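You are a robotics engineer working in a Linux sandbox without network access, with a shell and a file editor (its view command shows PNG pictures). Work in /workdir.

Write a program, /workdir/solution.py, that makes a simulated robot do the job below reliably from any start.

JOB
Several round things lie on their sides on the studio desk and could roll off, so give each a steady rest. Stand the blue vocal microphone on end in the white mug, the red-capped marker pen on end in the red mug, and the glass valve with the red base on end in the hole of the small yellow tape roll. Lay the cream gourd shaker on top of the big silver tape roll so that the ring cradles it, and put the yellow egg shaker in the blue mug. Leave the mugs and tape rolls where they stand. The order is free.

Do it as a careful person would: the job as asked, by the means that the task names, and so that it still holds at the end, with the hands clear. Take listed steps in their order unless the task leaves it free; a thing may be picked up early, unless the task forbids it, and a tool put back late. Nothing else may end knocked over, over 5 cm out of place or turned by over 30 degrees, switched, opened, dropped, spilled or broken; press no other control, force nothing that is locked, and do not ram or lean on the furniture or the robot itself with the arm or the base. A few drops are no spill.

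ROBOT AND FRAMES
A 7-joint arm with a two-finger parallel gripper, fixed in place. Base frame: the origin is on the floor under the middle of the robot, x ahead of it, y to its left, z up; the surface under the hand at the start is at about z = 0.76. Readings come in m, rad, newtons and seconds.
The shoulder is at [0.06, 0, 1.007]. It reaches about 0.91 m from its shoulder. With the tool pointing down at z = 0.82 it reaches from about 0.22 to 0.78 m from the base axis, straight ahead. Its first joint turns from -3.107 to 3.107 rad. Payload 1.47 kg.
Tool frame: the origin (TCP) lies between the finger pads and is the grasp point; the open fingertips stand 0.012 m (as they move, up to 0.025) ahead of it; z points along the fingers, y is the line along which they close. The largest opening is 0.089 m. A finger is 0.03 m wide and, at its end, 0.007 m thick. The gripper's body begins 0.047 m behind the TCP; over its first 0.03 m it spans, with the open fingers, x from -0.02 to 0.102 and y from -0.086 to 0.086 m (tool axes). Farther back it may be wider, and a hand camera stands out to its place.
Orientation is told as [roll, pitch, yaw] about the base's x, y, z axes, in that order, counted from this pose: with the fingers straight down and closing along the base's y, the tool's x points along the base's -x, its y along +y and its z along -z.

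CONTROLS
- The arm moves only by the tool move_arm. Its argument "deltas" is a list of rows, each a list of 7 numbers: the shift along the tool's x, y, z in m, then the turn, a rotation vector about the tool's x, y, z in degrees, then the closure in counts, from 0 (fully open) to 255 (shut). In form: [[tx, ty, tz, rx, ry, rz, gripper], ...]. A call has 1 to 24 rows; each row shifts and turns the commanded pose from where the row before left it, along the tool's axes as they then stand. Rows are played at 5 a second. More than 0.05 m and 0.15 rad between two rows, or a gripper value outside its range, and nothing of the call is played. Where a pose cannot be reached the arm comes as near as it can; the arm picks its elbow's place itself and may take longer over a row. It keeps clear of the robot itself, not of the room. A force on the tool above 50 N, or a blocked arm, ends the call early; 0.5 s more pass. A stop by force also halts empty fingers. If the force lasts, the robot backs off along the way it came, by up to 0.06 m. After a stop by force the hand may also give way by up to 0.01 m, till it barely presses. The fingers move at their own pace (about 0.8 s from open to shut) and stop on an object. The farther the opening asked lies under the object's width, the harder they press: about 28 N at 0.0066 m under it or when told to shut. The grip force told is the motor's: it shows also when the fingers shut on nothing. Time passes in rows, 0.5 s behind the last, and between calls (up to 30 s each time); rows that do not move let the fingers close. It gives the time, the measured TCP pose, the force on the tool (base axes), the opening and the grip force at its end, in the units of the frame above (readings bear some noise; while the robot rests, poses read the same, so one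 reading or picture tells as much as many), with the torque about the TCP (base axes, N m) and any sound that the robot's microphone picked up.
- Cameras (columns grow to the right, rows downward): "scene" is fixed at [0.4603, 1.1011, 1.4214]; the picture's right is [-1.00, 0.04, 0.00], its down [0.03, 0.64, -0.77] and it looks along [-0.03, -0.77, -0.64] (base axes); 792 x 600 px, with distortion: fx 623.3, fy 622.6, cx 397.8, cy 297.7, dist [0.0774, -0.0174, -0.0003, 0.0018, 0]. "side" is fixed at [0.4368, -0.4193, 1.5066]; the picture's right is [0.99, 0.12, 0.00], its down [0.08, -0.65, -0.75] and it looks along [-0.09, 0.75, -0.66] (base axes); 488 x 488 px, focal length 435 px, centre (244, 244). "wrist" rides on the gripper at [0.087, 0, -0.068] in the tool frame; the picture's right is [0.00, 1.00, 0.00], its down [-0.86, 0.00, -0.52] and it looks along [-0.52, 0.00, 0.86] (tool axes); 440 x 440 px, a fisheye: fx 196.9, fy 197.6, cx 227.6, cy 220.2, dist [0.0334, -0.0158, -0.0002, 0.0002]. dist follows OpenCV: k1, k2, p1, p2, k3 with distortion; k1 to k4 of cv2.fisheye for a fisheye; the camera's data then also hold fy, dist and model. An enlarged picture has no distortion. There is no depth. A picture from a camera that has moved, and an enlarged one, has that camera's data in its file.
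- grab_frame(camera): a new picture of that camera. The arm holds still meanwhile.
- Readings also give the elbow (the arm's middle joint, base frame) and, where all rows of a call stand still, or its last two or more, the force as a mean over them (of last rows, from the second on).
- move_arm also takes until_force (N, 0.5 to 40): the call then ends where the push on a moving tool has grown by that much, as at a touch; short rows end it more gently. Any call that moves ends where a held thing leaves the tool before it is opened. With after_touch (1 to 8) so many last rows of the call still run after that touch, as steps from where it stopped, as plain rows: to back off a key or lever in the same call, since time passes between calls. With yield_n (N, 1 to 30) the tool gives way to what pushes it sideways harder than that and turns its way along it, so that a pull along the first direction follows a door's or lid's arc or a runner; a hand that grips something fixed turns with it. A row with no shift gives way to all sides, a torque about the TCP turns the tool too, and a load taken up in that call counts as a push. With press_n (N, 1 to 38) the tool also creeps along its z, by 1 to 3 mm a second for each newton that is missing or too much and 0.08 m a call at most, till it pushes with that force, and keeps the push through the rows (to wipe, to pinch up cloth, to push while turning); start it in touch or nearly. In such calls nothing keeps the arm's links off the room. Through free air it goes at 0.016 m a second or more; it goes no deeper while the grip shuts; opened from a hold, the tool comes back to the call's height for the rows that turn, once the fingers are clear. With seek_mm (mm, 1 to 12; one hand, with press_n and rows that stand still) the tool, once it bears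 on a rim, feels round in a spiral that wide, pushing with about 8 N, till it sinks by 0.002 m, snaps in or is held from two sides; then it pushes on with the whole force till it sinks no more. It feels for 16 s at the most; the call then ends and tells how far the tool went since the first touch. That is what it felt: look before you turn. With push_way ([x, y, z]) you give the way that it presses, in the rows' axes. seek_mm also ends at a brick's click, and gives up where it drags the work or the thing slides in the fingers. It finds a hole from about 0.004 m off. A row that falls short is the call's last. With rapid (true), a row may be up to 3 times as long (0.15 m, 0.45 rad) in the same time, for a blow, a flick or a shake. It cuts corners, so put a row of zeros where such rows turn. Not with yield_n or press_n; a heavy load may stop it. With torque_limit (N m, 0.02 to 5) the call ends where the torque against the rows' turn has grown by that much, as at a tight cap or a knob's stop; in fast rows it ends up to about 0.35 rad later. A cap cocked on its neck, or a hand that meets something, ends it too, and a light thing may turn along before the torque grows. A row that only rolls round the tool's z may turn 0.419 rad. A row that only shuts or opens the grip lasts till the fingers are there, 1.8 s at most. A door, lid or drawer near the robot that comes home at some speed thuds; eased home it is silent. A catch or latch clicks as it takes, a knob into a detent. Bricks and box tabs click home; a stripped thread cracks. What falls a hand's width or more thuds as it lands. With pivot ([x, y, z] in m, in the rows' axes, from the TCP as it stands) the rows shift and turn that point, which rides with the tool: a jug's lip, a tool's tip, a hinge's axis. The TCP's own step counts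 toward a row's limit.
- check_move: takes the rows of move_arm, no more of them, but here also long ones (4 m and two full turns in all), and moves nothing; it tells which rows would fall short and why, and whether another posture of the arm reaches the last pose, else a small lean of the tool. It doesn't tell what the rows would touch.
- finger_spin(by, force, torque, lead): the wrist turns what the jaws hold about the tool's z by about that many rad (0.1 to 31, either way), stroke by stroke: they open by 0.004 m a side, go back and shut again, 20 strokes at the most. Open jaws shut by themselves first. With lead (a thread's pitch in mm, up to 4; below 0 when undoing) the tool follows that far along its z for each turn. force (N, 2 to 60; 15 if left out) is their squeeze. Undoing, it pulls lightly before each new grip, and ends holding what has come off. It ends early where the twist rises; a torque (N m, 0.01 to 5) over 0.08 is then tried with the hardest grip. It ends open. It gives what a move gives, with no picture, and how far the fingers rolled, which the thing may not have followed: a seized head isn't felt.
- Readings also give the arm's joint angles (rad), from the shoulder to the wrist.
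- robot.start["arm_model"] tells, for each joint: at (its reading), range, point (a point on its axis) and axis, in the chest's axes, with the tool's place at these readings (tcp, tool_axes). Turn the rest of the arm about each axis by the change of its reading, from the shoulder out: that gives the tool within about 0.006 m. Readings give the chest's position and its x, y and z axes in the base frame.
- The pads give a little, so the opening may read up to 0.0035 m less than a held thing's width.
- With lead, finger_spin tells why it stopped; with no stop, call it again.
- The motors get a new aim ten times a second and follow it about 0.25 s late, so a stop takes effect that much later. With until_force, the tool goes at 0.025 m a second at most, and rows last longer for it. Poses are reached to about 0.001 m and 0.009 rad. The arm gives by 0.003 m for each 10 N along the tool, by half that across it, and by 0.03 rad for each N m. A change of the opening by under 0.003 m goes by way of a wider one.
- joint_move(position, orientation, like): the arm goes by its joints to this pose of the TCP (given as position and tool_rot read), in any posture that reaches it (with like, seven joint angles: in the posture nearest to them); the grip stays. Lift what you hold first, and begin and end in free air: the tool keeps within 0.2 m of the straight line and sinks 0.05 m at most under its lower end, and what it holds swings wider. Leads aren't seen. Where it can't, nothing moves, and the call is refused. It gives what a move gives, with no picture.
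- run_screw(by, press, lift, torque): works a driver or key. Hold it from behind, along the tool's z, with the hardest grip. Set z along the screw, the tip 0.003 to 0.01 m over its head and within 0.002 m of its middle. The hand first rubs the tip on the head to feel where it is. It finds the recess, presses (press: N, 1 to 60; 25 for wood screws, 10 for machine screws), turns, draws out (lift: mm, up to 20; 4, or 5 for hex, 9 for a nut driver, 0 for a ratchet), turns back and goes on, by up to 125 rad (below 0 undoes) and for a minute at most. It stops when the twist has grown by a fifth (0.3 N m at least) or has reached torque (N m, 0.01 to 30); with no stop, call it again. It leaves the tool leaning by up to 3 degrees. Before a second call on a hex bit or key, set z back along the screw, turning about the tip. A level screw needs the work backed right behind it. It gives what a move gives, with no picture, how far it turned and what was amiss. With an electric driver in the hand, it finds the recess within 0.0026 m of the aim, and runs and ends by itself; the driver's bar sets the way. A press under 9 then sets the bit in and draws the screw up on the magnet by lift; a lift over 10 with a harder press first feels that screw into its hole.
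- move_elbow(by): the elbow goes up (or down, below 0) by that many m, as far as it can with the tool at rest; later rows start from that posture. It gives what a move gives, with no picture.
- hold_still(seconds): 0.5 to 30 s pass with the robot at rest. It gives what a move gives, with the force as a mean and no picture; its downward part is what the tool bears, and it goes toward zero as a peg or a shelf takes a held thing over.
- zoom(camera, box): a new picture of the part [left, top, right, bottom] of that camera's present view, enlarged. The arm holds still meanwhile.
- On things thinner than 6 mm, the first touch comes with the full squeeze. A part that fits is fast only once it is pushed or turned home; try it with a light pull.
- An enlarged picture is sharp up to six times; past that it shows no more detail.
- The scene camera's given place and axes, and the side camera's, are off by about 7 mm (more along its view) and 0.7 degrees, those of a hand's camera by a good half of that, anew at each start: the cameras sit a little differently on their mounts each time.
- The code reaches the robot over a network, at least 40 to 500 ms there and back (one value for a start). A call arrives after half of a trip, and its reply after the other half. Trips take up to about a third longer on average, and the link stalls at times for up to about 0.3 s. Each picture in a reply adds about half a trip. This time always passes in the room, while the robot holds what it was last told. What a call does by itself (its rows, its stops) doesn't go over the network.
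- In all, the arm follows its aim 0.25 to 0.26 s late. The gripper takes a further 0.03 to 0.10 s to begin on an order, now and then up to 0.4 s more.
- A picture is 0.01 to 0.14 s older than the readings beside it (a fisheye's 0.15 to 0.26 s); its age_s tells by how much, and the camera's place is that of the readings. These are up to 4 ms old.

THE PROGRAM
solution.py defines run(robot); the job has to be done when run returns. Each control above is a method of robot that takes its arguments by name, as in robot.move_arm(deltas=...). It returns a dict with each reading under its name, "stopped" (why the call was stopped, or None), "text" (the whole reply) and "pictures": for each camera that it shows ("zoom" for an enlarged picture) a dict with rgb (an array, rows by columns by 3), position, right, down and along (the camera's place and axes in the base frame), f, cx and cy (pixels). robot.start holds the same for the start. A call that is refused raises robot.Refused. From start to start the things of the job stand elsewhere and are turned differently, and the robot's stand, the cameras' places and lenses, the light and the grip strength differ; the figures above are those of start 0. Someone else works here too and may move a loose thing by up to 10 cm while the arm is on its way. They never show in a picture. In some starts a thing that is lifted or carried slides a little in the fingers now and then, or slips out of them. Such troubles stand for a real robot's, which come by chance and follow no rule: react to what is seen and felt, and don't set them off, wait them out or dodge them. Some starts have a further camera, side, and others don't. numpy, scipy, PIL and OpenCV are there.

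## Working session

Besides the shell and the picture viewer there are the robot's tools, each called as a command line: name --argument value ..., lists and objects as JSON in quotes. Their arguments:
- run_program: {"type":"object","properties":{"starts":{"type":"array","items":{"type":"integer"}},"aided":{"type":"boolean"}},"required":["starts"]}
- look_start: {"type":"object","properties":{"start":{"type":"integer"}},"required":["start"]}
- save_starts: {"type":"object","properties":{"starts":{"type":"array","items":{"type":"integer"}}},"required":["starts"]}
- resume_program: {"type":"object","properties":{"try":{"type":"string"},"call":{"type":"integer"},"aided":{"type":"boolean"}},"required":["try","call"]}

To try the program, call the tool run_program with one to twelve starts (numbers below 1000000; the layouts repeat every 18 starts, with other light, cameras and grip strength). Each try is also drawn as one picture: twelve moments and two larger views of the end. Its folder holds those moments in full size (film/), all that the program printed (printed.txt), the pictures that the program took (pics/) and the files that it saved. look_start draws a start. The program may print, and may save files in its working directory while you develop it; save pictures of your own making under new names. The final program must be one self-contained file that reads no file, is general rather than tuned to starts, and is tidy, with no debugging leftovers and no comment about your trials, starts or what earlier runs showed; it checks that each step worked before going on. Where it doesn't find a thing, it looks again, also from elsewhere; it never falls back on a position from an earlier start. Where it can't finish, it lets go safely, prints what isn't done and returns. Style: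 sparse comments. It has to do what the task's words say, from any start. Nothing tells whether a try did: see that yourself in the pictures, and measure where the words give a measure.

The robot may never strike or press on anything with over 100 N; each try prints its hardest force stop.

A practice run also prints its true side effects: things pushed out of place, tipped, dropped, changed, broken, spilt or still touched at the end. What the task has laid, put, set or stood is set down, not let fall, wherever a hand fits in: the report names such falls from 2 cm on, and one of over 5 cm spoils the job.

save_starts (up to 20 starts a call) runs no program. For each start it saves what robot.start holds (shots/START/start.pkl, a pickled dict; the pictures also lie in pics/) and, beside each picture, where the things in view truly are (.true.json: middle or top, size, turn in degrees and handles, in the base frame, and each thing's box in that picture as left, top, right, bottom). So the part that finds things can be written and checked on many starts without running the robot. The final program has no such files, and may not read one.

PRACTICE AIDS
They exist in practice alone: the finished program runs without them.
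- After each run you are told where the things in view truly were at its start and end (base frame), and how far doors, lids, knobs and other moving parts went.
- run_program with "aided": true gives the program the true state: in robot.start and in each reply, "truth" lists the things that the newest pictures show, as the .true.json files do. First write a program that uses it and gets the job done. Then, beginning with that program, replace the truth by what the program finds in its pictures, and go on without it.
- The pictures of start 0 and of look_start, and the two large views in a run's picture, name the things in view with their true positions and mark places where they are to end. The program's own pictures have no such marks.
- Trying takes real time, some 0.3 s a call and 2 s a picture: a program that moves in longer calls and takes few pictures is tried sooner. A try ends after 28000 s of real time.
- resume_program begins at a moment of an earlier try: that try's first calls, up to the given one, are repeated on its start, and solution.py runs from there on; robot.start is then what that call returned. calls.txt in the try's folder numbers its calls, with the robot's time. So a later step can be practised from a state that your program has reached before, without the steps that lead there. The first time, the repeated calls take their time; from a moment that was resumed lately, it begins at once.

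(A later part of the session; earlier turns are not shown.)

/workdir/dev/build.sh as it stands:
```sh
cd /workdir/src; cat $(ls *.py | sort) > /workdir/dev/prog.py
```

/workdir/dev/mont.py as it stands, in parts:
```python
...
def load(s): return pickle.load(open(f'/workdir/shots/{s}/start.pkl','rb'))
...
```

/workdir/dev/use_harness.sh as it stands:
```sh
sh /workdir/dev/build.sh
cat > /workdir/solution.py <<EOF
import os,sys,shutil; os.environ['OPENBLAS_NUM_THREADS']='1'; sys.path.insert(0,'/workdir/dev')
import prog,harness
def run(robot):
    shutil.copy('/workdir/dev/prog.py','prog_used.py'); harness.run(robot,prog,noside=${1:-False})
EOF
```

run_program --starts '[300,301,302,303,304,305,306,307,308,309,310,311]'

```text
start 300: the program ran to its end; ended at 334 s after 193 calls; force stops 0; side effects: none; picture: runs/034_start300/film.png
truly, at the start (base frame, m): gourd shaker middle [0.677, 0.158, 0.795], turned 51.0 degrees; duct tape middle [0.412, 0.158, 0.784], turned -98.0 degrees; egg shaker middle [0.078, 0.465, 0.781], turned 170.0 degrees; mug middle [0.49, 0.667, 0.807], turned 45.0 degrees; marker pen middle [0.256, 0.563, 0.769], turned -69.0 degrees; mug middle [0.271, 0.228, 0.807], turned -125.0 degrees; vocal microphone middle [0.525, 0.476, 0.784], turned -131.0 degrees; mug middle [0.716, 0.377, 0.807], turned -75.0 degrees; amplifier valve middle [0.406, 0.397, 0.775], turned 152.0 degrees; insulating tape middle [0.534, 0.315, 0.769], turned -135.0 degrees; right gooseneck lamp switch middle [0.597, -0.01, 0.789], turned to 38.0 degrees (shut 0.0, open 38.0)
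truly, at the end (base frame, m): gourd shaker middle [0.41, 0.159, 0.843], turned 60.0 degrees; duct tape middle [0.412, 0.159, 0.784], turned -98.0 degrees; egg shaker middle [0.471, 0.66, 0.788], turned 142.0 degrees; mug middle [0.487, 0.666, 0.807], turned 45.0 degrees; marker pen middle [0.281, 0.239, 0.834], turned -79.0 degrees; mug middle [0.271, 0.228, 0.807], turned -125.0 degrees; vocal microphone middle [0.706, 0.397, 0.872], turned 67.0 degrees; mug middle [0.716, 0.377, 0.807], turned -75.0 degrees; amplifier valve middle [0.534, 0.313, 0.807], turned 29.0 degrees; insulating tape middle [0.534, 0.315, 0.769], turned -135.0 degrees
truly, parts that move: right gooseneck lamp switch turns from 0 (shut) to 38 (open) degrees: 38 at the start, 38 to 38 on the way, 38 at the end; transport remote save button slides from 0 (shut) to 4 (open) mm: -0 at the start, -0 to -0 on the way, -0 at the end; transport remote tempo knob turns from 0 (shut) to 270 (open) degrees: 180 at the start, 180 to 180 on the way, 180 at the end; transport remote record button slides from 0 (shut) to 4 (open) mm: -0 at the start, -0 to -0 on the way, -0 at the end; transport remote play button slides from 0 (shut) to 4 (open) mm: -0 at the start, -0 to -0 on the way, -0 at the end; desk writing board slides from 0 (shut) to 320 (open) mm: 0 at the start, 0 to 0 on the way, 0 at the end; keyboard c six key turns from 0 (shut) to 2 (open) degrees: -0 at the start, -0 to -0 on the way, -0 at the end; transport remote stop button slides from 0 (shut) to 4 (open) mm: -0 at the start, -0 to -0 on the way, -0 at the end
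All five things are at rest.

start 301: the program ran to its end; ended at 279 s after 202 calls; force stops 0; side effects: none; picture: runs/034_start301/film.png
truly, at the start (base frame, m): gourd shaker middle [0.822, 0.022, 0.795], turned -150.0 degrees; duct tape middle [0.418, 0.105, 0.784], turned 156.0 degrees; egg shaker middle [0.349, 0.575, 0.781], turned 112.0 degrees; mug middle [0.478, 0.636, 0.807], turned -121.0 degrees; marker pen middle [0.391, 0.486, 0.769], turned -135.0 degrees; mug middle [0.231, 0.286, 0.807], turned -165.0 degrees; vocal microphone middle [0.547, 0.553, 0.784], turned 139.0 degrees; mug middle [0.717, 0.338, 0.807], turned -104.0 degrees; amplifier valve middle [0.417, 0.413, 0.775], turned 138.0 degrees; insulating tape middle [0.494, 0.288, 0.769], turned 119.0 degrees
truly, at the end (base frame, m): gourd shaker middle [0.417, 0.109, 0.842], turned -72.0 degrees; duct tape middle [0.418, 0.105, 0.784], turned 156.0 degrees; egg shaker middle [0.486, 0.656, 0.788], turned 116.0 degrees; mug middle [0.476, 0.635, 0.807], turned -120.0 degrees; marker pen middle [0.247, 0.292, 0.834], turned 160.0 degrees; mug middle [0.231, 0.286, 0.807], turned -165.0 degrees; vocal microphone middle [0.718, 0.357, 0.872], turned 57.0 degrees; mug middle [0.717, 0.338, 0.807], turned -104.0 degrees; amplifier valve middle [0.493, 0.29, 0.807], turned 21.0 degrees; insulating tape middle [0.494, 0.289, 0.769], turned 119.0 degrees
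truly, parts that move: keyboard c six key turns from 0 (shut) to 2 (open) degrees: -0 at the start, -0 to -0 on the way, -0 at the end; keyboard b five key turns from 0 (shut) to 2 (open) degrees: -0 at the start, -0 to -0 on the way, -0 at the end; right gooseneck lamp switch turns from 0 (shut) to 38 (open) degrees: 38 at the start, 38 to 38 on the way, 38 at the end; transport remote save button slides from 0 (shut) to 4 (open) mm: -0 at the start, -0 to -0 on the way, -0 at the end; transport remote record button slides from 0 (shut) to 4 (open) mm: -0 at the start, -0 to -0 on the way, -0 at the end; transport remote tempo knob turns from 0 (shut) to 270 (open) degrees: 180 at the start, 180 to 180 on the way, 180 at the end; transport remote play button slides from 0 (shut) to 4 (open) mm: -0 at the start, -0 to -0 on the way, -0 at the end; transport remote stop button slides from 0 (shut) to 4 (open) mm: -0 at the start, -0 to -0 on the way, -0 at the end
All five things are at rest.

start 302: the program ran to its end; ended at 299 s after 187 calls; force stops 0; side effects: none; picture: runs/034_start302/film.png
truly, at the start (base frame, m): gourd shaker middle [0.607, 0.192, 0.795], turned 94.0 degrees; duct tape middle [0.45, 0.103, 0.784], turned -160.0 degrees; egg shaker middle [0.344, 0.568, 0.781], turned 5.0 degrees; mug middle [0.489, 0.682, 0.807], turned 20.0 degrees; marker pen middle [0.412, 0.52, 0.769], turned 58.0 degrees; mug middle [0.328, 0.298, 0.807], turned 122.0 degrees; vocal microphone middle [0.557, 0.529, 0.784], turned -58.0 degrees; mug middle [0.753, 0.383, 0.807], turned 118.0 degrees; amplifier valve middle [0.409, 0.388, 0.775], turned 130.0 degrees; insulating tape middle [0.554, 0.337, 0.769], turned 26.0 degrees
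truly, at the end (base frame, m): gourd shaker middle [0.45, 0.102, 0.843], turned 84.0 degrees; duct tape middle [0.45, 0.103, 0.784], turned -160.0 degrees; egg shaker middle [0.467, 0.678, 0.788], turned -30.0 degrees; mug middle [0.489, 0.682, 0.807], turned 19.0 degrees; marker pen middle [0.339, 0.283, 0.834], turned -52.0 degrees; mug middle [0.328, 0.298, 0.807], turned 122.0 degrees; vocal microphone middle [0.763, 0.368, 0.872], turned 66.0 degrees; mug middle [0.753, 0.383, 0.807], turned 118.0 degrees; amplifier valve middle [0.554, 0.338, 0.807], turned 42.0 degrees; insulating tape middle [0.554, 0.337, 0.769], turned 26.0 degrees
truly, parts that move: keyboard c six key turns from 0 (shut) to 2 (open) degrees: -0 at the start, -0 to -0 on the way, -0 at the end; keyboard b five key turns from 0 (shut) to 2 (open) degrees: -0 at the start, -0 to -0 on the way, -0 at the end; keyboard a five key turns from 0 (shut) to 2 (open) degrees: -0 at the start, -0 to -0 on the way, -0 at the end; keyboard a sharp five key turns from 0 (shut) to 2 (open) degrees: -0 at the start, -0 to -0 on the way, -0 at the end; transport remote save button slides from 0 (shut) to 4 (open) mm: -0 at the start, -0 to -0 on the way, -0 at the end; transport remote record button slides from 0 (shut) to 4 (open) mm: -0 at the start, -0 to -0 on the way, -0 at the end; transport remote tempo knob turns from 0 (shut) to 270 (open) degrees: 180 at the start, 180 to 180 on the way, 180 at the end; transport remote play button slides from 0 (shut) to 4 (open) mm: -0 at the start, -0 to -0 on the way, -0 at the end
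All five things are at rest.

start 303: the program ran to its end; ended at 311 s after 190 calls; force stops 0; side effects: none; picture: runs/034_start303/film.png
truly, at the start (base frame, m): gourd shaker middle [0.697, 0.011, 0.795], turned 65.0 degrees; duct tape middle [0.489, 0.036, 0.784], turned 115.0 degrees; egg shaker middle [0.251, 0.377, 0.781], turned 95.0 degrees; mug middle [0.551, 0.605, 0.807], turned 45.0 degrees; marker pen middle [0.437, 0.522, 0.769], turned -7.0 degrees; mug middle [0.331, 0.196, 0.807], turned 27.0 degrees; vocal microphone middle [0.557, 0.402, 0.784], turned 144.0 degrees; mug middle [0.783, 0.304, 0.807], turned 106.0 degrees; amplifier valve middle [0.362, 0.337, 0.775], turned -112.0 degrees; insulating tape middle [0.595, 0.253, 0.769], turned -135.0 degrees; desk writing board middle [0.498, 0.345, 0.679], slid to 0.0 (shut 0.0, open 0.32)
truly, at the end (base frame, m): gourd shaker middle [0.49, 0.037, 0.843], turned 72.0 degrees; duct tape middle [0.489, 0.036, 0.784], turned 115.0 degrees; egg shaker middle [0.535, 0.595, 0.788], turned 122.0 degrees; mug middle [0.552, 0.605, 0.807], turned 45.0 degrees; marker pen middle [0.318, 0.187, 0.834], turned -101.0 degrees; mug middle [0.331, 0.196, 0.807], turned 27.0 degrees; vocal microphone middle [0.786, 0.289, 0.872], turned 54.0 degrees; mug middle [0.783, 0.304, 0.807], turned 106.0 degrees; amplifier valve middle [0.595, 0.253, 0.807], turned 54.0 degrees; insulating tape middle [0.595, 0.253, 0.769], turned -135.0 degrees
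truly, parts that move: desk writing board slides from 0 (shut) to 320 (open) mm: 0 at the start, 0 to 0 on the way, 0 at the end; keyboard c six key turns from 0 (shut) to 2 (open) degrees: -0 at the start, -0 to -0 on the way, -0 at the end; keyboard b five key turns from 0 (shut) to 2 (open) degrees: -0 at the start, -0 to -0 on the way, -0 at the end; transport remote save button slides from 0 (shut) to 4 (open) mm: -0 at the start, -0 to -0 on the way, -0 at the end; transport remote record button slides from 0 (shut) to 4 (open) mm: -0 at the start, -0 to -0 on the way, -0 at the end; transport remote tempo knob turns from 0 (shut) to 270 (open) degrees: 180 at the start, 180 to 180 on the way, 180 at the end; right gooseneck lamp switch turns from 0 (shut) to 38 (open) degrees: 38 at the start, 38 to 38 on the way, 38 at the end; transport remote play button slides from 0 (shut) to 4 (open) mm: -0 at the start, -0 to -0 on the way, -0 at the end
All five things are at rest.

start 304: the program ran to its end; ended at 350 s after 278 calls; force stops 0; side effects: none; picture: runs/034_start304/film.png
truly, at the start (base frame, m): gourd shaker middle [0.807, 0.054, 0.795], turned -76.0 degrees; duct tape middle [0.424, 0.112, 0.784], turned -72.0 degrees; egg shaker middle [0.135, 0.383, 0.781], turned -14.0 degrees; mug middle [0.465, 0.692, 0.807], turned 45.0 degrees; marker pen middle [0.364, 0.593, 0.769], turned -119.0 degrees; mug middle [0.327, 0.263, 0.807], turned 34.0 degrees; vocal microphone middle [0.496, 0.583, 0.784], turned 128.0 degrees; mug middle [0.68, 0.259, 0.807], turned -69.0 degrees; amplifier valve middle [0.339, 0.432, 0.775], turned 80.0 degrees; insulating tape middle [0.615, 0.371, 0.769], turned -51.0 degrees
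truly, at the end (base frame, m): gourd shaker middle [0.425, 0.108, 0.842], turned 71.0 degrees; duct tape middle [0.425, 0.112, 0.784], turned -72.0 degrees; egg shaker middle [0.443, 0.683, 0.789], turned -38.0 degrees; mug middle [0.465, 0.692, 0.807], turned 45.0 degrees; marker pen middle [0.31, 0.252, 0.834], turned -60.0 degrees; mug middle [0.327, 0.263, 0.807], turned 34.0 degrees; vocal microphone middle [0.68, 0.271, 0.872], turned 24.0 degrees; mug middle [0.68, 0.259, 0.807], turned -69.0 degrees; amplifier valve middle [0.614, 0.371, 0.807], turned 49.0 degrees; insulating tape middle [0.615, 0.371, 0.769], turned -51.0 degrees
truly, parts that move: desk writing board slides from 0 (shut) to 320 (open) mm: 0 at the start, 0 to 0 on the way, 0 at the end; keyboard c six key turns from 0 (shut) to 2 (open) degrees: -0 at the start, -0 to -0 on the way, -0 at the end; keyboard b five key turns from 0 (shut) to 2 (open) degrees: -0 at the start, -0 to -0 on the way, -0 at the end; keyboard a five key turns from 0 (shut) to 2 (open) degrees: -0 at the start, -0 to -0 on the way, -0 at the end; keyboard a sharp five key turns from 0 (shut) to 2 (open) degrees: -0 at the start, -0 to -0 on the way, -0 at the end; transport remote save button slides from 0 (shut) to 4 (open) mm: -0 at the start, -0 to -0 on the way, -0 at the end; transport remote record button slides from 0 (shut) to 4 (open) mm: -0 at the start, -0 to -0 on the way, -0 at the end; transport remote play button slides from 0 (shut) to 4 (open) mm: -0 at the start, -0 to -0 on the way, -0 at the end
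Trouble: the gourd does not go into the silver roll
All five things are at rest.

start 305: the program ran to its end; ended at 304 s after 219 calls; force stops 0; side effects: none; picture: runs/034_start305/film.png
truly, at the start (base frame, m): gourd shaker middle [0.701, 0.153, 0.795], turned 4.0 degrees; duct tape middle [0.504, -0.001, 0.784], turned 153.0 degrees; egg shaker middle [0.159, 0.401, 0.781], turned -54.0 degrees; mug middle [0.56, 0.587, 0.807], turned 14.0 degrees; marker pen middle [0.401, 0.511, 0.769], turned -10.0 degrees; mug middle [0.314, 0.275, 0.807], turned 17.0 degrees; vocal microphone middle [0.577, 0.416, 0.784], turned -29.0 degrees; mug middle [0.788, 0.33, 0.807], turned 17.0 degrees; amplifier valve middle [0.432, 0.332, 0.775], turned -135.0 degrees; insulating tape middle [0.573, 0.276, 0.769], turned -135.0 degrees
truly, at the end (base frame, m): gourd shaker middle [0.504, -0.002, 0.842], turned -12.0 degrees; duct tape middle [0.504, -0.001, 0.784], turned 153.0 degrees; egg shaker middle [0.548, 0.574, 0.789], turned -9.0 degrees; mug middle [0.56, 0.588, 0.807], turned 15.0 degrees; marker pen middle [0.296, 0.272, 0.834], turned -104.0 degrees; mug middle [0.314, 0.275, 0.807], turned 17.0 degrees; vocal microphone middle [0.767, 0.327, 0.872], turned 65.0 degrees; mug middle [0.789, 0.33, 0.807], turned 17.0 degrees; amplifier valve middle [0.574, 0.277, 0.807], turned 48.0 degrees; insulating tape middle [0.574, 0.277, 0.769], turned -135.0 degrees
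truly, parts that move: right gooseneck lamp switch turns from 0 (shut) to 38 (open) degrees: 38 at the start, 38 to 38 on the way, 38 at the end; transport remote save button slides from 0 (shut) to 4 (open) mm: -0 at the start, -0 to -0 on the way, -0 at the end; desk writing board slides from 0 (shut) to 320 (open) mm: 0 at the start, 0 to 0 on the way, 0 at the end; transport remote record button slides from 0 (shut) to 4 (open) mm: -0 at the start, -0 to -0 on the way, -0 at the end; transport remote tempo knob turns from 0 (shut) to 270 (open) degrees: 180 at the start, 180 to 180 on the way, 180 at the end; transport remote play button slides from 0 (shut) to 4 (open) mm: -0 at the start, -0 to -0 on the way, -0 at the end; keyboard c six key turns from 0 (shut) to 2 (open) degrees: -0 at the start, -0 to -0 on the way, -0 at the end; keyboard b five key turns from 0 (shut) to 2 (open) degrees: -0 at the start, -0 to -0 on the way, -0 at the end
Trouble: the fingers missed the pen
All five things are at rest.

start 306: the program ran to its end; ended at 256 s after 188 calls; force stops 0; side effects: none; picture: runs/034_start306/film.png
truly, at the start (base frame, m): gourd shaker middle [0.591, 0.083, 0.795], turned 128.0 degrees; duct tape middle [0.47, 0.249, 0.784], turned 99.0 degrees; egg shaker middle [0.171, 0.395, 0.781], turned -160.0 degrees; mug middle [0.523, 0.704, 0.807], turned 45.0 degrees; marker pen middle [0.429, 0.602, 0.769], turned 135.0 degrees; mug middle [0.264, 0.35, 0.807], turned 45.0 degrees; vocal microphone middle [0.549, 0.539, 0.784], turned -35.0 degrees; mug middle [0.773, 0.392, 0.807], turned -83.0 degrees; amplifier valve middle [0.342, 0.529, 0.775], turned 99.0 degrees; insulating tape middle [0.551, 0.368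, 0.769], turned -34.0 degrees
truly, at the end (base frame, m): gourd shaker middle [0.473, 0.246, 0.841], turned 143.0 degrees; duct tape middle [0.47, 0.249, 0.784], turned 99.0 degrees; egg shaker middle [0.52, 0.686, 0.793], turned 149.0 degrees; mug middle [0.522, 0.703, 0.807], turned 46.0 degrees; marker pen middle [0.25, 0.335, 0.834], turned -160.0 degrees; mug middle [0.264, 0.35, 0.807], turned 45.0 degrees; vocal microphone middle [0.767, 0.41, 0.872], turned 89.0 degrees; mug middle [0.773, 0.392, 0.807], turned -83.0 degrees; amplifier valve middle [0.551, 0.37, 0.807], turned 42.0 degrees; insulating tape middle [0.551, 0.368, 0.769], turned -34.0 degrees
truly, parts that move: right gooseneck lamp switch turns from 0 (shut) to 38 (open) degrees: 38 at the start, 38 to 38 on the way, 38 at the end; desk writing board slides from 0 (shut) to 320 (open) mm: 0 at the start, 0 to 0 on the way, 0 at the end; keyboard c six key turns from 0 (shut) to 2 (open) degrees: -0 at the start, -0 to -0 on the way, -0 at the end; transport remote save button slides from 0 (shut) to 4 (open) mm: -0 at the start, -0 to -0 on the way, -0 at the end; keyboard b five key turns from 0 (shut) to 2 (open) degrees: -0 at the start, -0 to -0 on the way, -0 at the end; transport remote record button slides from 0 (shut) to 4 (open) mm: -0 at the start, -0 to -0 on the way, -0 at the end; transport remote tempo knob turns from 0 (shut) to 270 (open) degrees: 180 at the start, 180 to 180 on the way, 180 at the end; transport remote play button slides from 0 (shut) to 4 (open) mm: -0 at the start, -0 to -0 on the way, -0 at the end
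All five things are at rest.

start 307: the program ran to its end; ended at 276 s after 185 calls; force stops 0; side effects: none; picture: runs/034_start307/film.png
truly, at the start (base frame, m): gourd shaker middle [0.829, 0.068, 0.795], turned 115.0 degrees; duct tape middle [0.515, 0.04, 0.784], turned 134.0 degrees; egg shaker middle [0.307, 0.34, 0.781], turned -97.0 degrees; mug middle [0.549, 0.608, 0.807], turned 45.0 degrees; marker pen middle [0.322, 0.463, 0.769], turned -21.0 degrees; mug middle [0.364, 0.19, 0.807], turned 21.0 degrees; vocal microphone middle [0.573, 0.421, 0.784], turned -128.0 degrees; mug middle [0.765, 0.305, 0.807], turned 20.0 degrees; amplifier valve middle [0.423, 0.321, 0.775], turned 126.0 degrees; insulating tape middle [0.593, 0.256, 0.769], turned -135.0 degrees
truly, at the end (base frame, m): gourd shaker middle [0.515, 0.042, 0.842], turned -108.0 degrees; duct tape middle [0.515, 0.04, 0.784], turned 134.0 degrees; egg shaker middle [0.532, 0.597, 0.788], turned 130.0 degrees; mug middle [0.547, 0.607, 0.807], turned 43.0 degrees; marker pen middle [0.345, 0.181, 0.834], turned -104.0 degrees; mug middle [0.364, 0.19, 0.807], turned 21.0 degrees; vocal microphone middle [0.746, 0.301, 0.872], turned 54.0 degrees; mug middle [0.765, 0.305, 0.807], turned 20.0 degrees; amplifier valve middle [0.592, 0.257, 0.807], turned 30.0 degrees; insulating tape middle [0.593, 0.256, 0.769], turned -135.0 degrees
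truly, parts that move: transport remote save button slides from 0 (shut) to 4 (open) mm: -0 at the start, -0 to -0 on the way, -0 at the end; keyboard c six key turns from 0 (shut) to 2 (open) degrees: -0 at the start, -0 to -0 on the way, -0 at the end; transport remote record button slides from 0 (shut) to 4 (open) mm: -0 at the start, -0 to -0 on the way, -0 at the end; keyboard b five key turns from 0 (shut) to 2 (open) degrees: -0 at the start, -0 to -0 on the way, -0 at the end; transport remote play button slides from 0 (shut) to 4 (open) mm: -0 at the start, -0 to -0 on the way, -0 at the end; transport remote tempo knob turns from 0 (shut) to 270 (open) degrees: 180 at the start, 180 to 180 on the way, 180 at the end; right gooseneck lamp switch turns from 0 (shut) to 38 (open) degrees: 38 at the start, 38 to 38 on the way, 38 at the end; transport remote stop button slides from 0 (shut) to 4 (open) mm: -0 at the start, -0 to -0 on the way, -0 at the end
All five things are at rest.

start 308: the program ran to its end; ended at 428 s after 294 calls; force stops 0; side effects: none; picture: runs/034_start308/film.png
truly, at the start (base frame, m): gourd shaker middle [0.385, -0.373, 0.795], turned -82.0 degrees; duct tape middle [0.416, -0.181, 0.784], turned -96.0 degrees; egg shaker middle [0.523, 0.133, 0.781], turned -67.0 degrees; mug middle [0.873, 0.17, 0.807], turned 0.0 degrees; marker pen middle [0.741, 0.177, 0.769], turned 135.0 degrees; mug middle [0.432, 0.011, 0.807], turned -156.0 degrees; vocal microphone middle [0.811, 0.023, 0.784], turned -105.0 degrees; mug middle [0.773, -0.241, 0.807], turned 157.0 degrees; amplifier valve middle [0.407, 0.162, 0.775], turned 163.0 degrees; insulating tape middle [0.652, -0.089, 0.769], turned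 -167.0 degrees
truly, at the end (base frame, m): gourd shaker middle [0.416, -0.18, 0.842], turned -60.0 degrees; duct tape middle [0.416, -0.181, 0.784], turned -96.0 degrees; egg shaker middle [0.859, 0.17, 0.788], turned -77.0 degrees; mug middle [0.873, 0.17, 0.807], turned 0.0 degrees; marker pen middle [0.445, 0.016, 0.834], turned -128.0 degrees; mug middle [0.432, 0.011, 0.807], turned -156.0 degrees; vocal microphone middle [0.792, -0.25, 0.872], turned 16.0 degrees; mug middle [0.773, -0.241, 0.807], turned 157.0 degrees; amplifier valve middle [0.654, -0.09, 0.807], turned 1.0 degrees; insulating tape middle [0.653, -0.09, 0.769], turned -167.0 degrees
truly, parts that move: desk writing board slides from 0 (shut) to 320 (open) mm: 0 at the start, 0 to 0 on the way, 0 at the end; keyboard c six key turns from 0 (shut) to 2 (open) degrees: -0 at the start, -0 to -0 on the way, -0 at the end; keyboard b five key turns from 0 (shut) to 2 (open) degrees: -0 at the start, -0 to -0 on the way, -0 at the end; keyboard a five key turns from 0 (shut) to 2 (open) degrees: -0 at the start, -0 to -0 on the way, -0 at the end; keyboard a sharp five key turns from 0 (shut) to 2 (open) degrees: -0 at the start, -0 to -0 on the way, -0 at the end; transport remote save button slides from 0 (shut) to 4 (open) mm: -0 at the start, -0 to -0 on the way, -0 at the end; transport remote record button slides from 0 (shut) to 4 (open) mm: -0 at the start, -0 to -0 on the way, -0 at the end; transport remote play button slides from 0 (shut) to 4 (open) mm: -0 at the start, -0 to -0 on the way, -0 at the end
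Trouble: the gourd does not go into the silver roll
Trouble: the microphone slid out to the fingertips
All five things are at rest.

start 309: the program ran to its end; ended at 330 s after 196 calls; force stops 0; side effects: none; picture: runs/034_start309/film.png
truly, at the start (base frame, m): gourd shaker middle [0.781, 0.052, 0.795], turned -49.0 degrees; duct tape middle [0.427, 0.079, 0.784], turned 14.0 degrees; egg shaker middle [0.196, 0.316, 0.781], turned -39.0 degrees; mug middle [0.478, 0.592, 0.807], turned -49.0 degrees; marker pen middle [0.414, 0.516, 0.769], turned 106.0 degrees; mug middle [0.326, 0.173, 0.807], turned 46.0 degrees; vocal microphone middle [0.616, 0.458, 0.784], turned -25.0 degrees; mug middle [0.742, 0.24, 0.807], turned 42.0 degrees; amplifier valve middle [0.39, 0.361, 0.775], turned 86.0 degrees; insulating tape middle [0.573, 0.275, 0.769], turned -135.0 degrees
truly, at the end (base frame, m): gourd shaker middle [0.424, 0.074, 0.841], turned -121.0 degrees; duct tape middle [0.427, 0.079, 0.784], turned 14.0 degrees; egg shaker middle [0.473, 0.6, 0.792], turned -18.0 degrees; mug middle [0.478, 0.592, 0.807], turned -49.0 degrees; marker pen middle [0.316, 0.158, 0.834], turned -112.0 degrees; mug middle [0.326, 0.173, 0.807], turned 46.0 degrees; vocal microphone middle [0.727, 0.231, 0.872], turned 42.0 degrees; mug middle [0.742, 0.24, 0.807], turned 42.0 degrees; amplifier valve middle [0.575, 0.275, 0.807], turned 29.0 degrees; insulating tape middle [0.573, 0.275, 0.769], turned -135.0 degrees
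truly, parts that move: keyboard c six key turns from 0 (shut) to 2 (open) degrees: -0 at the start, -0 to -0 on the way, -0 at the end; transport remote save button slides from 0 (shut) to 4 (open) mm: -0 at the start, -0 to -0 on the way, -0 at the end; keyboard b five key turns from 0 (shut) to 2 (open) degrees: -0 at the start, -0 to -0 on the way, -0 at the end; transport remote record button slides from 0 (shut) to 4 (open) mm: -0 at the start, -0 to -0 on the way, -0 at the end; keyboard a sharp five key turns from 0 (shut) to 2 (open) degrees: -0 at the start, -0 to -0 on the way, -0 at the end; transport remote tempo knob turns from 0 (shut) to 270 (open) degrees: 180 at the start, 180 to 180 on the way, 180 at the end; transport remote play button slides from 0 (shut) to 4 (open) mm: -0 at the start, -0 to -0 on the way, -0 at the end; transport remote stop button slides from 0 (shut) to 4 (open) mm: -0 at the start, -0 to -0 on the way, -0 at the end
All five things are at rest.

start 310: the program ran to its end; ended at 264 s after 204 calls; force stops 0; side effects: none; picture: runs/034_start310/film.png
truly, at the start (base frame, m): gourd shaker middle [0.779, -0.021, 0.795], turned 88.0 degrees; duct tape middle [0.609, 0.047, 0.784], turned 67.0 degrees; egg shaker middle [0.42, 0.194, 0.781], turned -29.0 degrees; mug middle [0.33, 0.396, 0.807], turned 90.0 degrees; marker pen middle [0.273, 0.23, 0.769], turned 91.0 degrees; mug middle [0.452, -0.11, 0.807], turned -172.0 degrees; vocal microphone middle [0.526, 0.312, 0.784], turned -113.0 degrees; mug middle [0.745, 0.345, 0.807], turned -43.0 degrees; amplifier valve middle [0.451, 0.063, 0.775], turned -157.0 degrees; insulating tape middle [0.61, 0.178, 0.769], turned -90.0 degrees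; computer mouse middle [0.435, 0.513, 0.777], turned -95.0 degrees; keyboard c six key middle [0.668, 0.487, 0.8], turned to -0.0 degrees (shut 0.0, open 2.0)
truly, at the end (base frame, m): gourd shaker middle [0.609, 0.048, 0.842], turned 108.0 degrees; duct tape middle [0.609, 0.047, 0.784], turned 67.0 degrees; egg shaker middle [0.328, 0.375, 0.788], turned -6.0 degrees; mug middle [0.328, 0.397, 0.807], turned 92.0 degrees; marker pen middle [0.469, -0.107, 0.834], turned -61.0 degrees; mug middle [0.452, -0.11, 0.807], turned -172.0 degrees; vocal microphone middle [0.731, 0.354, 0.872], turned 150.0 degrees; mug middle [0.745, 0.345, 0.807], turned -43.0 degrees; amplifier valve middle [0.609, 0.177, 0.807], turned 61.0 degrees; insulating tape middle [0.61, 0.178, 0.769], turned -90.0 degrees
truly, parts that move: keyboard c six key turns from 0 (shut) to 2 (open) degrees: -0 at the start, -0 to -0 on the way, -0 at the end; keyboard b five key turns from 0 (shut) to 2 (open) degrees: -0 at the start, -0 to -0 on the way, -0 at the end; keyboard a five key turns from 0 (shut) to 2 (open) degrees: -0 at the start, -0 to -0 on the way, -0 at the end; keyboard a sharp five key turns from 0 (shut) to 2 (open) degrees: -0 at the start, -0 to -0 on the way, -0 at the end; keyboard g five key turns from 0 (shut) to 2 (open) degrees: -0 at the start, -0 to -0 on the way, -0 at the end; transport remote save button slides from 0 (shut) to 4 (open) mm: -0 at the start, -0 to -0 on the way, -0 at the end; transport remote record button slides from 0 (shut) to 4 (open) mm: -0 at the start, -0 to -0 on the way, -0 at the end; right gooseneck lamp switch turns from 0 (shut) to 38 (open) degrees: 38 at the start, 38 to 38 on the way, 38 at the end
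All five things are at rest.

start 311: the program ran to its end; ended at 349 s after 202 calls; force stops 0; side effects: none; picture: runs/034_start311/film.png
truly, at the start (base frame, m): gourd shaker middle [0.648, -0.502, 0.795], turned -107.0 degrees; duct tape middle [0.463, -0.317, 0.784], turned 39.0 degrees; egg shaker middle [0.358, 0.125, 0.781], turned -111.0 degrees; mug middle [0.818, -0.022, 0.807], turned 0.0 degrees; marker pen middle [0.58, 0.043, 0.769], turned 144.0 degrees; mug middle [0.373, -0.146, 0.807], turned 24.0 degrees; vocal microphone middle [0.719, -0.159, 0.784], turned 121.0 degrees; mug middle [0.78, -0.38, 0.807], turned -90.0 degrees; amplifier valve middle [0.501, -0.105, 0.775], turned 161.0 degrees; insulating tape middle [0.6, -0.302, 0.769], turned 180.0 degrees
truly, at the end (base frame, m): gourd shaker middle [0.467, -0.32, 0.842], turned 168.0 degrees; duct tape middle [0.463, -0.317, 0.784], turned 39.0 degrees; egg shaker middle [0.802, -0.023, 0.788], turned -102.0 degrees; mug middle [0.818, -0.023, 0.807], turned 2.0 degrees; marker pen middle [0.353, -0.152, 0.834], turned -116.0 degrees; mug middle [0.373, -0.146, 0.807], turned 24.0 degrees; vocal microphone middle [0.777, -0.359, 0.872], turned 26.0 degrees; mug middle [0.78, -0.38, 0.807], turned -90.0 degrees; amplifier valve middle [0.601, -0.303, 0.807], turned -5.0 degrees; insulating tape middle [0.6, -0.302, 0.769], turned 180.0 degrees
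truly, parts that move: right gooseneck lamp switch turns from 0 (shut) to 38 (open) degrees: 38 at the start, 38 to 38 on the way, 38 at the end; transport remote save button slides from 0 (shut) to 4 (open) mm: -0 at the start, -0 to -0 on the way, -0 at the end; transport remote record button slides from 0 (shut) to 4 (open) mm: -0 at the start, -0 to -0 on the way, -0 at the end; transport remote tempo knob turns from 0 (shut) to 270 (open) degrees: 180 at the start, 180 to 180 on the way, 180 at the end; transport remote play button slides from 0 (shut) to 4 (open) mm: -0 at the start, -0 to -0 on the way, -0 at the end; transport remote stop button slides from 0 (shut) to 4 (open) mm: -0 at the start, -0 to -0 on the way, -0 at the end; keyboard c six key turns from 0 (shut) to 2 (open) degrees: -0 at the start, -0 to -0 on the way, -0 at the end; keyboard b five key turns from 0 (shut) to 2 (open) degrees: -0 at the start, -0 to -0 on the way, -0 at the end
All five things are at rest.
```

```bash
cd /workdir && ls runs/034_start304; sed -n 42,125p runs/034_start304/calls.txt | cut -c1-150 | grep -v "grab_frame\|zoom\|hold_still"; ls runs/034_start304/pics | grep png | sed -n 50,120p | tr '\n' ' '; cat runs/034_start304/pics/$(ls runs/034_start304/pics | grep wrist.json | sed -n 30p)
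```

```text
calls.txt
film
film.png
pics
printed.txt
solution.py
45 75.7 s move_arm
46 77.6 s joint_move
47 78.7 s joint_move
51 81.6 s move_arm
52 85.1 s move_arm
53 86.8 s move_arm
54 88.5 s move_arm
55 90.5 s joint_move
56 91.9 s joint_move
57 92.7 s move_arm
62 96.6 s move_arm
63 98.0 s move_arm
67 100.5 s move_arm
68 101.4 s move_arm
73 105.4 s move_arm
74 106.8 s move_arm
78 109.3 s move_arm
79 110.2 s move_arm
84 114.1 s move_arm
85 115.5 s move_arm
89 118.4 s move_arm
91 122.0 s joint_move
92 123.7 s joint_move
93 124.5 s move_arm
94 125.3 s move_arm
99 129.5 s move_arm
100 131.7 s move_arm
101 134.3 s move_arm
102 135.3 s move_arm
103 136.3 s move_arm
104 138.3 s move_arm
108 142.7 s joint_move
111 145.0 s joint_move
116 149.7 s joint_move
119 155.1 s joint_move
124 161.4 s move_arm
125 163.7 s joint_move
148_scene.png 157_wrist.png 158_zoom.png 159_zoom.png 166_wrist.png 167_scene.png 172_wrist.png 173_zoom.png 174_zoom.png 180_wrist.png 181_scene.png 195_wrist.png 196_zoom.png 197_zoom.png 204_wrist.png 205_scene.png 210_wrist.png 211_zoom.png 212_zoom.png 218_wrist.png 219_scene.png 229_wrist.png 230_zoom.png 231_zoom.png 232_scene.png 234_wrist.png 235_side.png 240_wrist.png 241_scene.png 246_wrist.png 247_zoom.png 248_zoom.png 255_wrist.png 256_scene.png 265_wrist.png 266_zoom.png 267_zoom.png 273_wrist.png 274_scene.png 279_wrist.png 282_wrist.png 283_zoom.png 284_zoom.png 285_zoom.png 288_wrist.png 289_scene.png 290_side.png 291_zoom.png 292_zoom.png 295_wrist.png 296_zoom.png 297_zoom.png 298_zoom.png 301_wrist.png 302_zoom.png 303_zoom.png 304_zoom.png 307_wrist.png {"position": [0.2614, 0.3397, 0.8117], "right": [0.8695, 0.4939, -0.0029], "down": [-0.1662, 0.2982, 0.9399], "along": [0.4652, -0.8168, 0.3414], "f": 196.9, "cx": 227.6, "cy": 220.2, "fy":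 197.6, "dist": [0.0334, -0.0158, -0.0002, 0.0002], "model": "fisheye", "age_s": 0.211}
```

View /workdir/runs/034_start304/film.png

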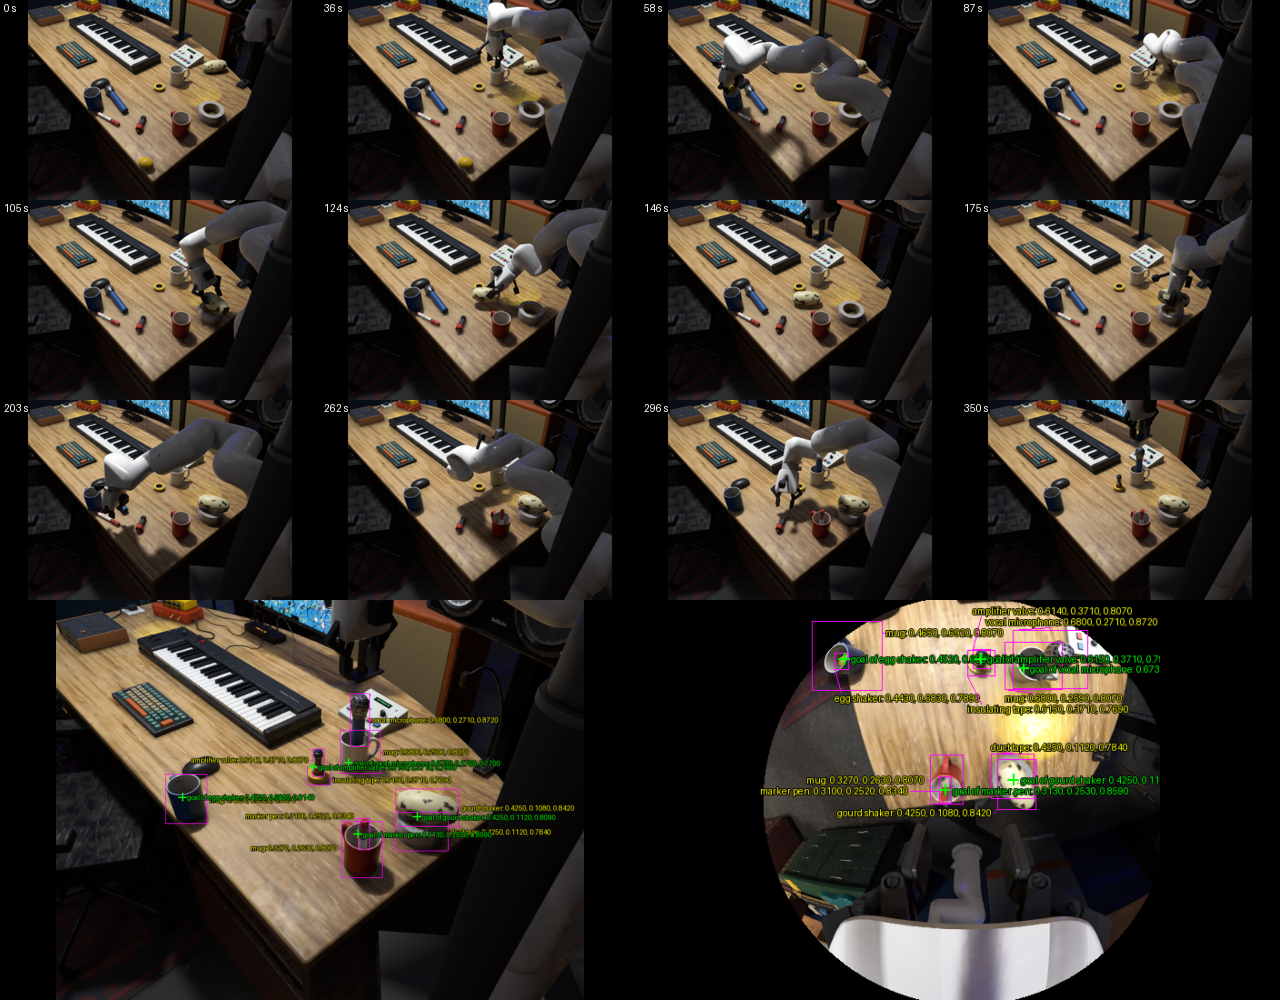

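```bash
cd /workdir && for s in 304 308; do ls runs/034_start$s/pics | grep png | awk -F_ '$1>45 && $1<125' | tr '\n' ' '; echo; done; sed -n 44,100p runs/034_start308/calls.txt | grep -v "grab_frame\|zoom\|hold_still" | tr '\n' ';'
```

```text
046_scene.png 051_wrist.png 052_zoom.png 053_zoom.png 059_wrist.png 060_scene.png 071_wrist.png 072_zoom.png 073_zoom.png 078_wrist.png 079_scene.png 083_wrist.png 084_zoom.png 085_zoom.png 090_wrist.png 091_scene.png 095_wrist.png 096_zoom.png 097_zoom.png 102_wrist.png 103_scene.png 112_wrist.png 113_zoom.png 114_zoom.png 124_wrist.png 
047_wrist.png 048_scene.png 052_wrist.png 054_zoom.png 055_zoom.png 063_wrist.png 064_scene.png 079_wrist.png 080_zoom.png 081_zoom.png 087_wrist.png 089_scene.png 093_wrist.png 094_zoom.png 095_zoom.png 100_wrist.png 101_scene.png 105_wrist.png 106_zoom.png 107_zoom.png 113_wrist.png 114_scene.png 122_wrist.png 123_zoom.png 124_zoom.png 
46 83.9 s move_arm;47 88.7 s joint_move;48 90.5 s joint_move;49 92.7 s joint_move;53 96.0 s move_arm;54 96.9 s move_arm;55 97.8 s move_arm;56 101.3 s move_arm;57 103.2 s move_arm;58 104.5 s move_arm;59 106.0 s joint_move;60 108.1 s joint_move;61 109.8 s move_arm;62 110.7 s move_arm;63 111.6 s move_arm;68 116.2 s move_arm;69 117.1 s move_arm;70 118.5 s move_arm;74 121.7 s move_arm;75 122.7 s move_arm;80 127.1 s move_arm;81 128.5 s move_arm;85 131.9 s move_arm;86 132.9 s move_arm;91 137.4 s move_arm;92 138.3 s move_arm;93 139.8 s move_arm;97 143.1 s move_arm;99 146.7 s joint_move;100 148.1 s joint_move;
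```

```bash
cd /workdir && python3 - <<'E'
import cv2,numpy as np,json
rows=[]
for s,l in ((304,['071_wrist','072_zoom','073_zoom','078_wrist','079_scene','084_zoom']),(308,['079_wrist','080_zoom','081_zoom','087_wrist','089_scene','094_zoom'])):
    ims=[]
    for n in l:
        im=cv2.resize(cv2.imread(f'runs/034_start{s}/pics/{n}.png'),(320,320),interpolation=cv2.INTER_AREA); cv2.putText(im,f'{s} {n}',(4,16),0,0.5,(255,255,0)); ims.append(im)
    rows.append(np.hstack(ims))
cv2.imwrite('v/a.png',np.vstack(rows))
for s,l in ((304,[59,71,78,83,90,95,102]),(308,[63,79,87,93,100,105,113])):
    for n in l:
        d=json.load(open(f'runs/034_start{s}/pics/{n:03d}_wrist.json'))
        C=np.array([d['right'],d['down'],d['along']]).T; T=np.array([[0,1,0],[-.857,0,-.515],[-.515,0,.857]]).T; R=C@T.T
        print(s,n,np.round(d['position']-R@[.087,0,-.068],4),np.round(R[:,2],2))
E
sed -n '/^class Task/,/^class Planner/p' src/f_plan.py; grep -n "def placings" -A42 src/f_plan.py
```

```text
304 59 [0.7825 0.1068 0.8476] [ 0.29 -0.58 -0.76]
304 71 [0.4359 0.1183 0.875 ] [-0.46 -0.46 -0.76]
304 78 [0.4362 0.1189 0.867 ] [-0.46 -0.47 -0.76]
304 83 [0.4364 0.1196 0.8757] [-0.46 -0.46 -0.76]
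304 90 [0.4364 0.1187 0.8668] [-0.45 -0.47 -0.76]
304 95 [0.4356 0.1184 0.8752] [-0.45 -0.46 -0.76]
304 102 [0.4358 0.1191 0.8664] [-0.45 -0.46 -0.76]
308 63 [ 0.3852 -0.361   0.8668] [ 0.03 -0.18 -0.98]
308 79 [ 0.4165 -0.1778  0.8786] [ 0.1  -0.16 -0.98]
308 87 [ 0.416  -0.1785  0.8728] [ 0.1  -0.15 -0.98]
308 93 [ 0.4159 -0.1783  0.8782] [ 0.09 -0.15 -0.98]
308 100 [ 0.4163 -0.1786  0.8722] [ 0.09 -0.15 -0.98]
308 105 [ 0.4147 -0.1783  0.8787] [ 0.1  -0.16 -0.98]
308 113 [ 0.4165 -0.1789  0.8724] [ 0.09 -0.15 -0.98]
class Task:
    target: str
    grips: dict       # places along the thing to take it by, with their costs
    pitches: dict     # leans of the hand toward the thing's nearer end, in degrees, with their costs
    depth: float      # how far the fingers reach past its axis
    contact: float    # the least length of contact with a pad
    floor: float      # the height of its middle when it rests in the target
    stands: bool


TASKS = {
    "egg": Task("blue mug", {-0.004: 0}, {0: 0, 15: 1, -15: 1, 30: 2, -30: 2}, 0.008, 0.02, 0.096, False),
    "gourd": Task("silver roll", {0.001: 0, -0.001: 0, 0.015: 0.6, -0.015: 0.6, 0.028: 1.5, -0.028: 1.5},
                  {0: 0, 10: 0.2, 20: 0.5, 30: 1, 40: 1.7, 50: 2.5, 60: 3.3}, 0.015, 0.022, 0.08, False),
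    "pen": Task("red mug", {0.046: 0, 0.053: 0.5, -0.046: 2, -0.053: 2.5, 0.001: 5, -0.001: 5},
                {30: 0, 40: 0, 20: 0.3, 50: 0.6, 10: 1, 0: 2}, 0.007, 0.011, 0.075, True),
    "microphone": Task("white mug", {0.022: 0, 0.01: 0.5, -0.001: 5, -0.02: 9},
                       {30: 0, 20: 0.1, 40: 0.2, 10: 0.5, 0: 1, -10: 2, -20: 3, -30: 4, 50: 2, 60: 4},
                       0.017, 0.022, 0.113, True),
    "valve": Task("yellow roll", {0.018: 0, 0.008: 0.5, 0.0: 2, -0.012: 3, -0.024: 3.5},
                  {40: 0, 30: 0.3, 50: 0.4, 20: 1, 10: 2, 0: 3, -20: 4}, 0.0135, 0.02, 0.048, True),
}
STANDOFF = 0.07
REGRASP_COST, HEMMED_IN_COST = 4, 5.5


@dataclass
class Move:
    """A tool pose that is reached from `outer` and left toward `away` in straight lines."""
    cost: float
    p: np.ndarray
    R: np.ndarray
    outer: np.ndarray
    away: np.ndarray
    q: np.ndarray       # the posture at `outer`
    width: float        # the opening of the empty fingers


def combinations(*choices):
    return [a.ravel() for a in np.meshgrid(*choices, indexing="ij")]


def carrying(held, axes, sides):
    """Tool axes that give the held thing these axes, and turn its upper side these ways."""
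    return tool_axes(axes, sides) @ tool_axes(held.axis, np.asarray(held.side)).T


class Planner:
125:    def placings(self, held, width):
126-        """Ways to bring a held thing to rest in its target."""
127-        task, shape = TASKS[held.name], held.shape
128-        target = self.room.things[task.target]
129-        yaws = np.radians(np.arange(0, 360, 12))
130-        held = top_up(held)
131-        if task.stands:
132-            yaw, lean = combinations(yaws, np.radians([0, 8, 16] if "mug" in task.target else [0]))
133-            axes = unit(UP + np.tan(lean)[:, None] * heading(yaw))
134-            R = carrying(replace(held, side=UP), axes, heading(yaw))
135-            centres = target.centre + task.floor * UP + (task.floor - 0.052) * level(axes)
136-            cost = 8 * lean
137-            rise = (target.shape.top + 0.02 - task.floor - rest_foot(held)) * axes
138-        elif held.name == "gourd":
139-            yaw, roll = combinations(yaws, np.radians([0, 45, -45]))   # it has eight flat sides
140-            R = turn(roll[:, None] * heading(yaw)) @ carrying(held, heading(yaw), UP)
141-            centres, cost = target.centre + task.floor * UP, 2 * np.abs(roll)
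142-            rise = np.tile(0.035 * UP, (len(R), 1))
143-        else:
144-            yaw, lean = combinations(yaws, np.radians([0, 5, -5, 10, -10, 14, -14, 18, -18, 22, -22, 26, -26,
145-                                                       30, -30, 35, -35]))
146-            R = tool_axes(np.tan(lean)[:, None] * heading(yaw) - UP, heading(yaw))
147-            centres, cost = target.centre + (task.floor + 0.012 * np.abs(lean))[:, None] * UP, 5 * np.abs(lean)
148-            rise = np.tile(0.05 * UP, (len(R), 1))
149-        p = centres - R @ held.centre
150-        opening = min(WIDEST, width + 0.005 if held.name == "egg" else 2 * shape.radius + 0.02)
151-        skip = [held.name] + ([task.target] if held.name == "egg" else [])
152-        away = rise if held.name == "egg" else -STANDOFF * R[:, :, 2]
153-        return self.moves(cost, p, R, rise, [(rise, width, None), (away, opening, None)], skip)
154-
155-    def layings(self, held, width):
156-        """Ways to lay a held thing on a free part of the desk, with its top toward the robot."""
157-        xy = grid(MAP_LOW, MAP_HIGH, 0.03).reshape(-1, 2)
158-        xy = xy[np.abs(norm(xy - SHOULDER[:2]) - 0.54) < 0.13]
159-        k, swing = combinations(range(len(xy)), np.radians([0, 30, -30, 55, -55]))
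160-        centres, axes = held.shape.lying(xy[k], np.arctan2(-xy[k, 1], SHOULDER[0] - xy[k, 0]) + swing)
161-        points = centres[:, None] + np.linspace(held.shape.foot, held.shape.top, 7)[:, None] * axes[:, None]
162-        gap = np.minimum(self.room.distance(points, [held.name]),
163-                         self.room.look_up(self.room.inland, points) - 0.03).min(1) - held.shape.radius
164-        cost = np.abs(swing) + 3 * ramp(gap, 0.05, 0.01) + 5 * ramp(norm(xy[k] - SHOULDER[:2]), 0.55, 0.75)
165-        if self.room.lamp is not None:   # its light washes the colours out
166-            cost += ramp(norm(level(centres - self.room.lamp[0] - self.room.lamp[1] @ LAMP_SPOT)), 0.16, 0.1)
167-        use = np.argsort(np.where(gap > 0.01, cost, np.inf))[:min(200, np.sum(gap > 0.01))]
```

View /workdir/v/a.png

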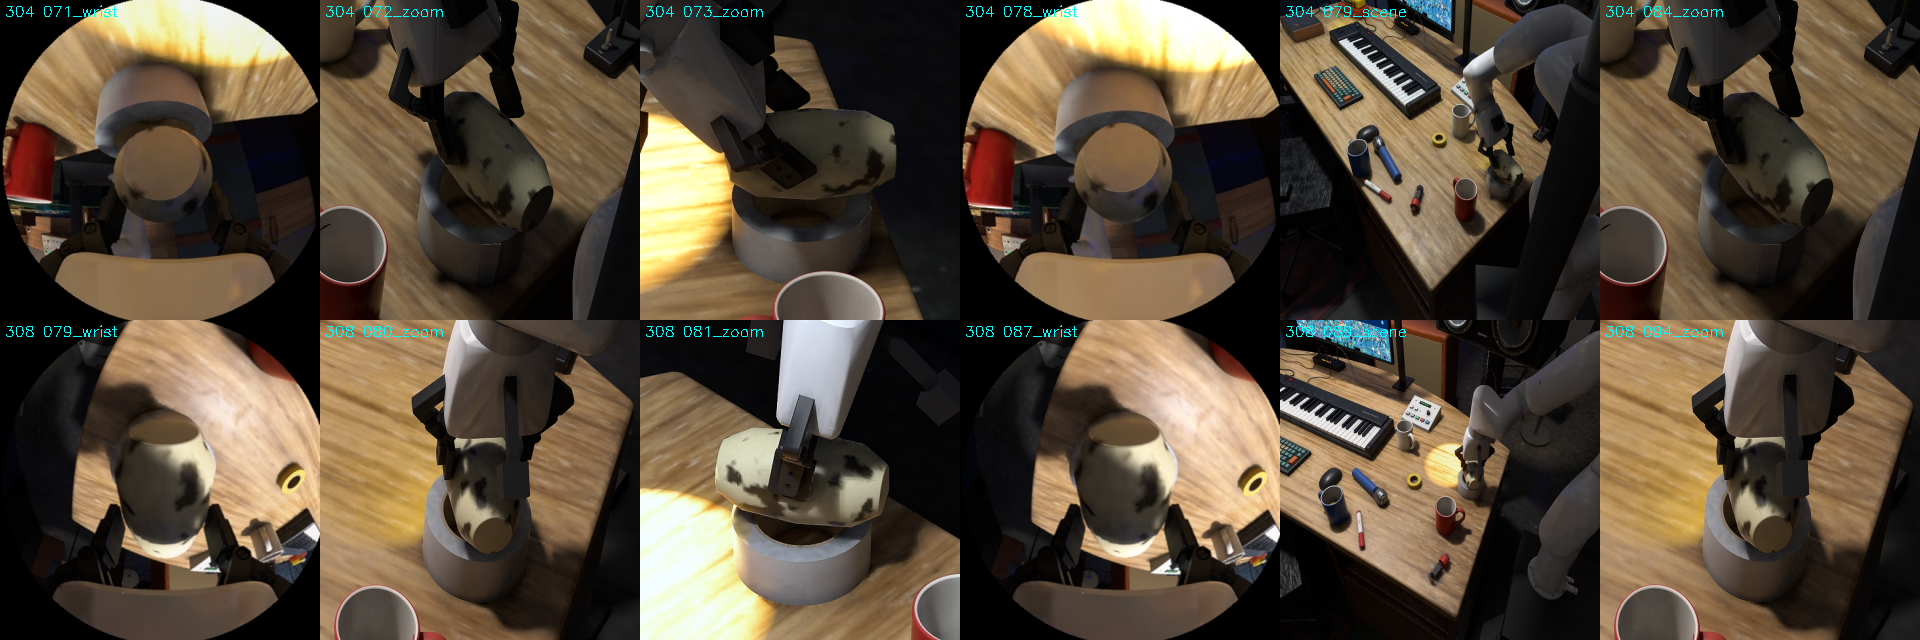

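```bash
cd /workdir && grep -H "lower short" runs/02[6-9]_*/dbg.txt runs/03[123]_*/dbg.txt | awk '{for(i=1;i<=NF;i++) if($i=="short" && $(i+1)>15){print}}' | cut -c1-190; sh dev/use_harness.sh False
```

```text
runs/026_start102/dbg.txt:134  229.1s cpu  27 lower short 17.7 [-0.4, 0.3, -0.3] stopped in row 8: the force on the tool changed by as much as was asked; the commanded pose now lies on the r
runs/026_start130/dbg.txt: 79  114.6s cpu  21 lower short 20.1 [-0.2, 0.5, 1.0] stopped in row 8: the force on the tool changed by as much as was asked; the commanded pose now lies on the ro
runs/028_start135/dbg.txt:188  324.9s cpu  63 lower short 17.6 [-0.2, 0.9, 0.2] stopped in row 6: the force on the tool changed by as much as was asked; the commanded pose now lies on the ro
runs/031_start203/dbg.txt:309  478.9s cpu 101 lower short 16.1 [-0.8, -0.9, 0.0] stopped in row 8: the force on the tool changed by as much as was asked; the commanded pose now lies on the r
```

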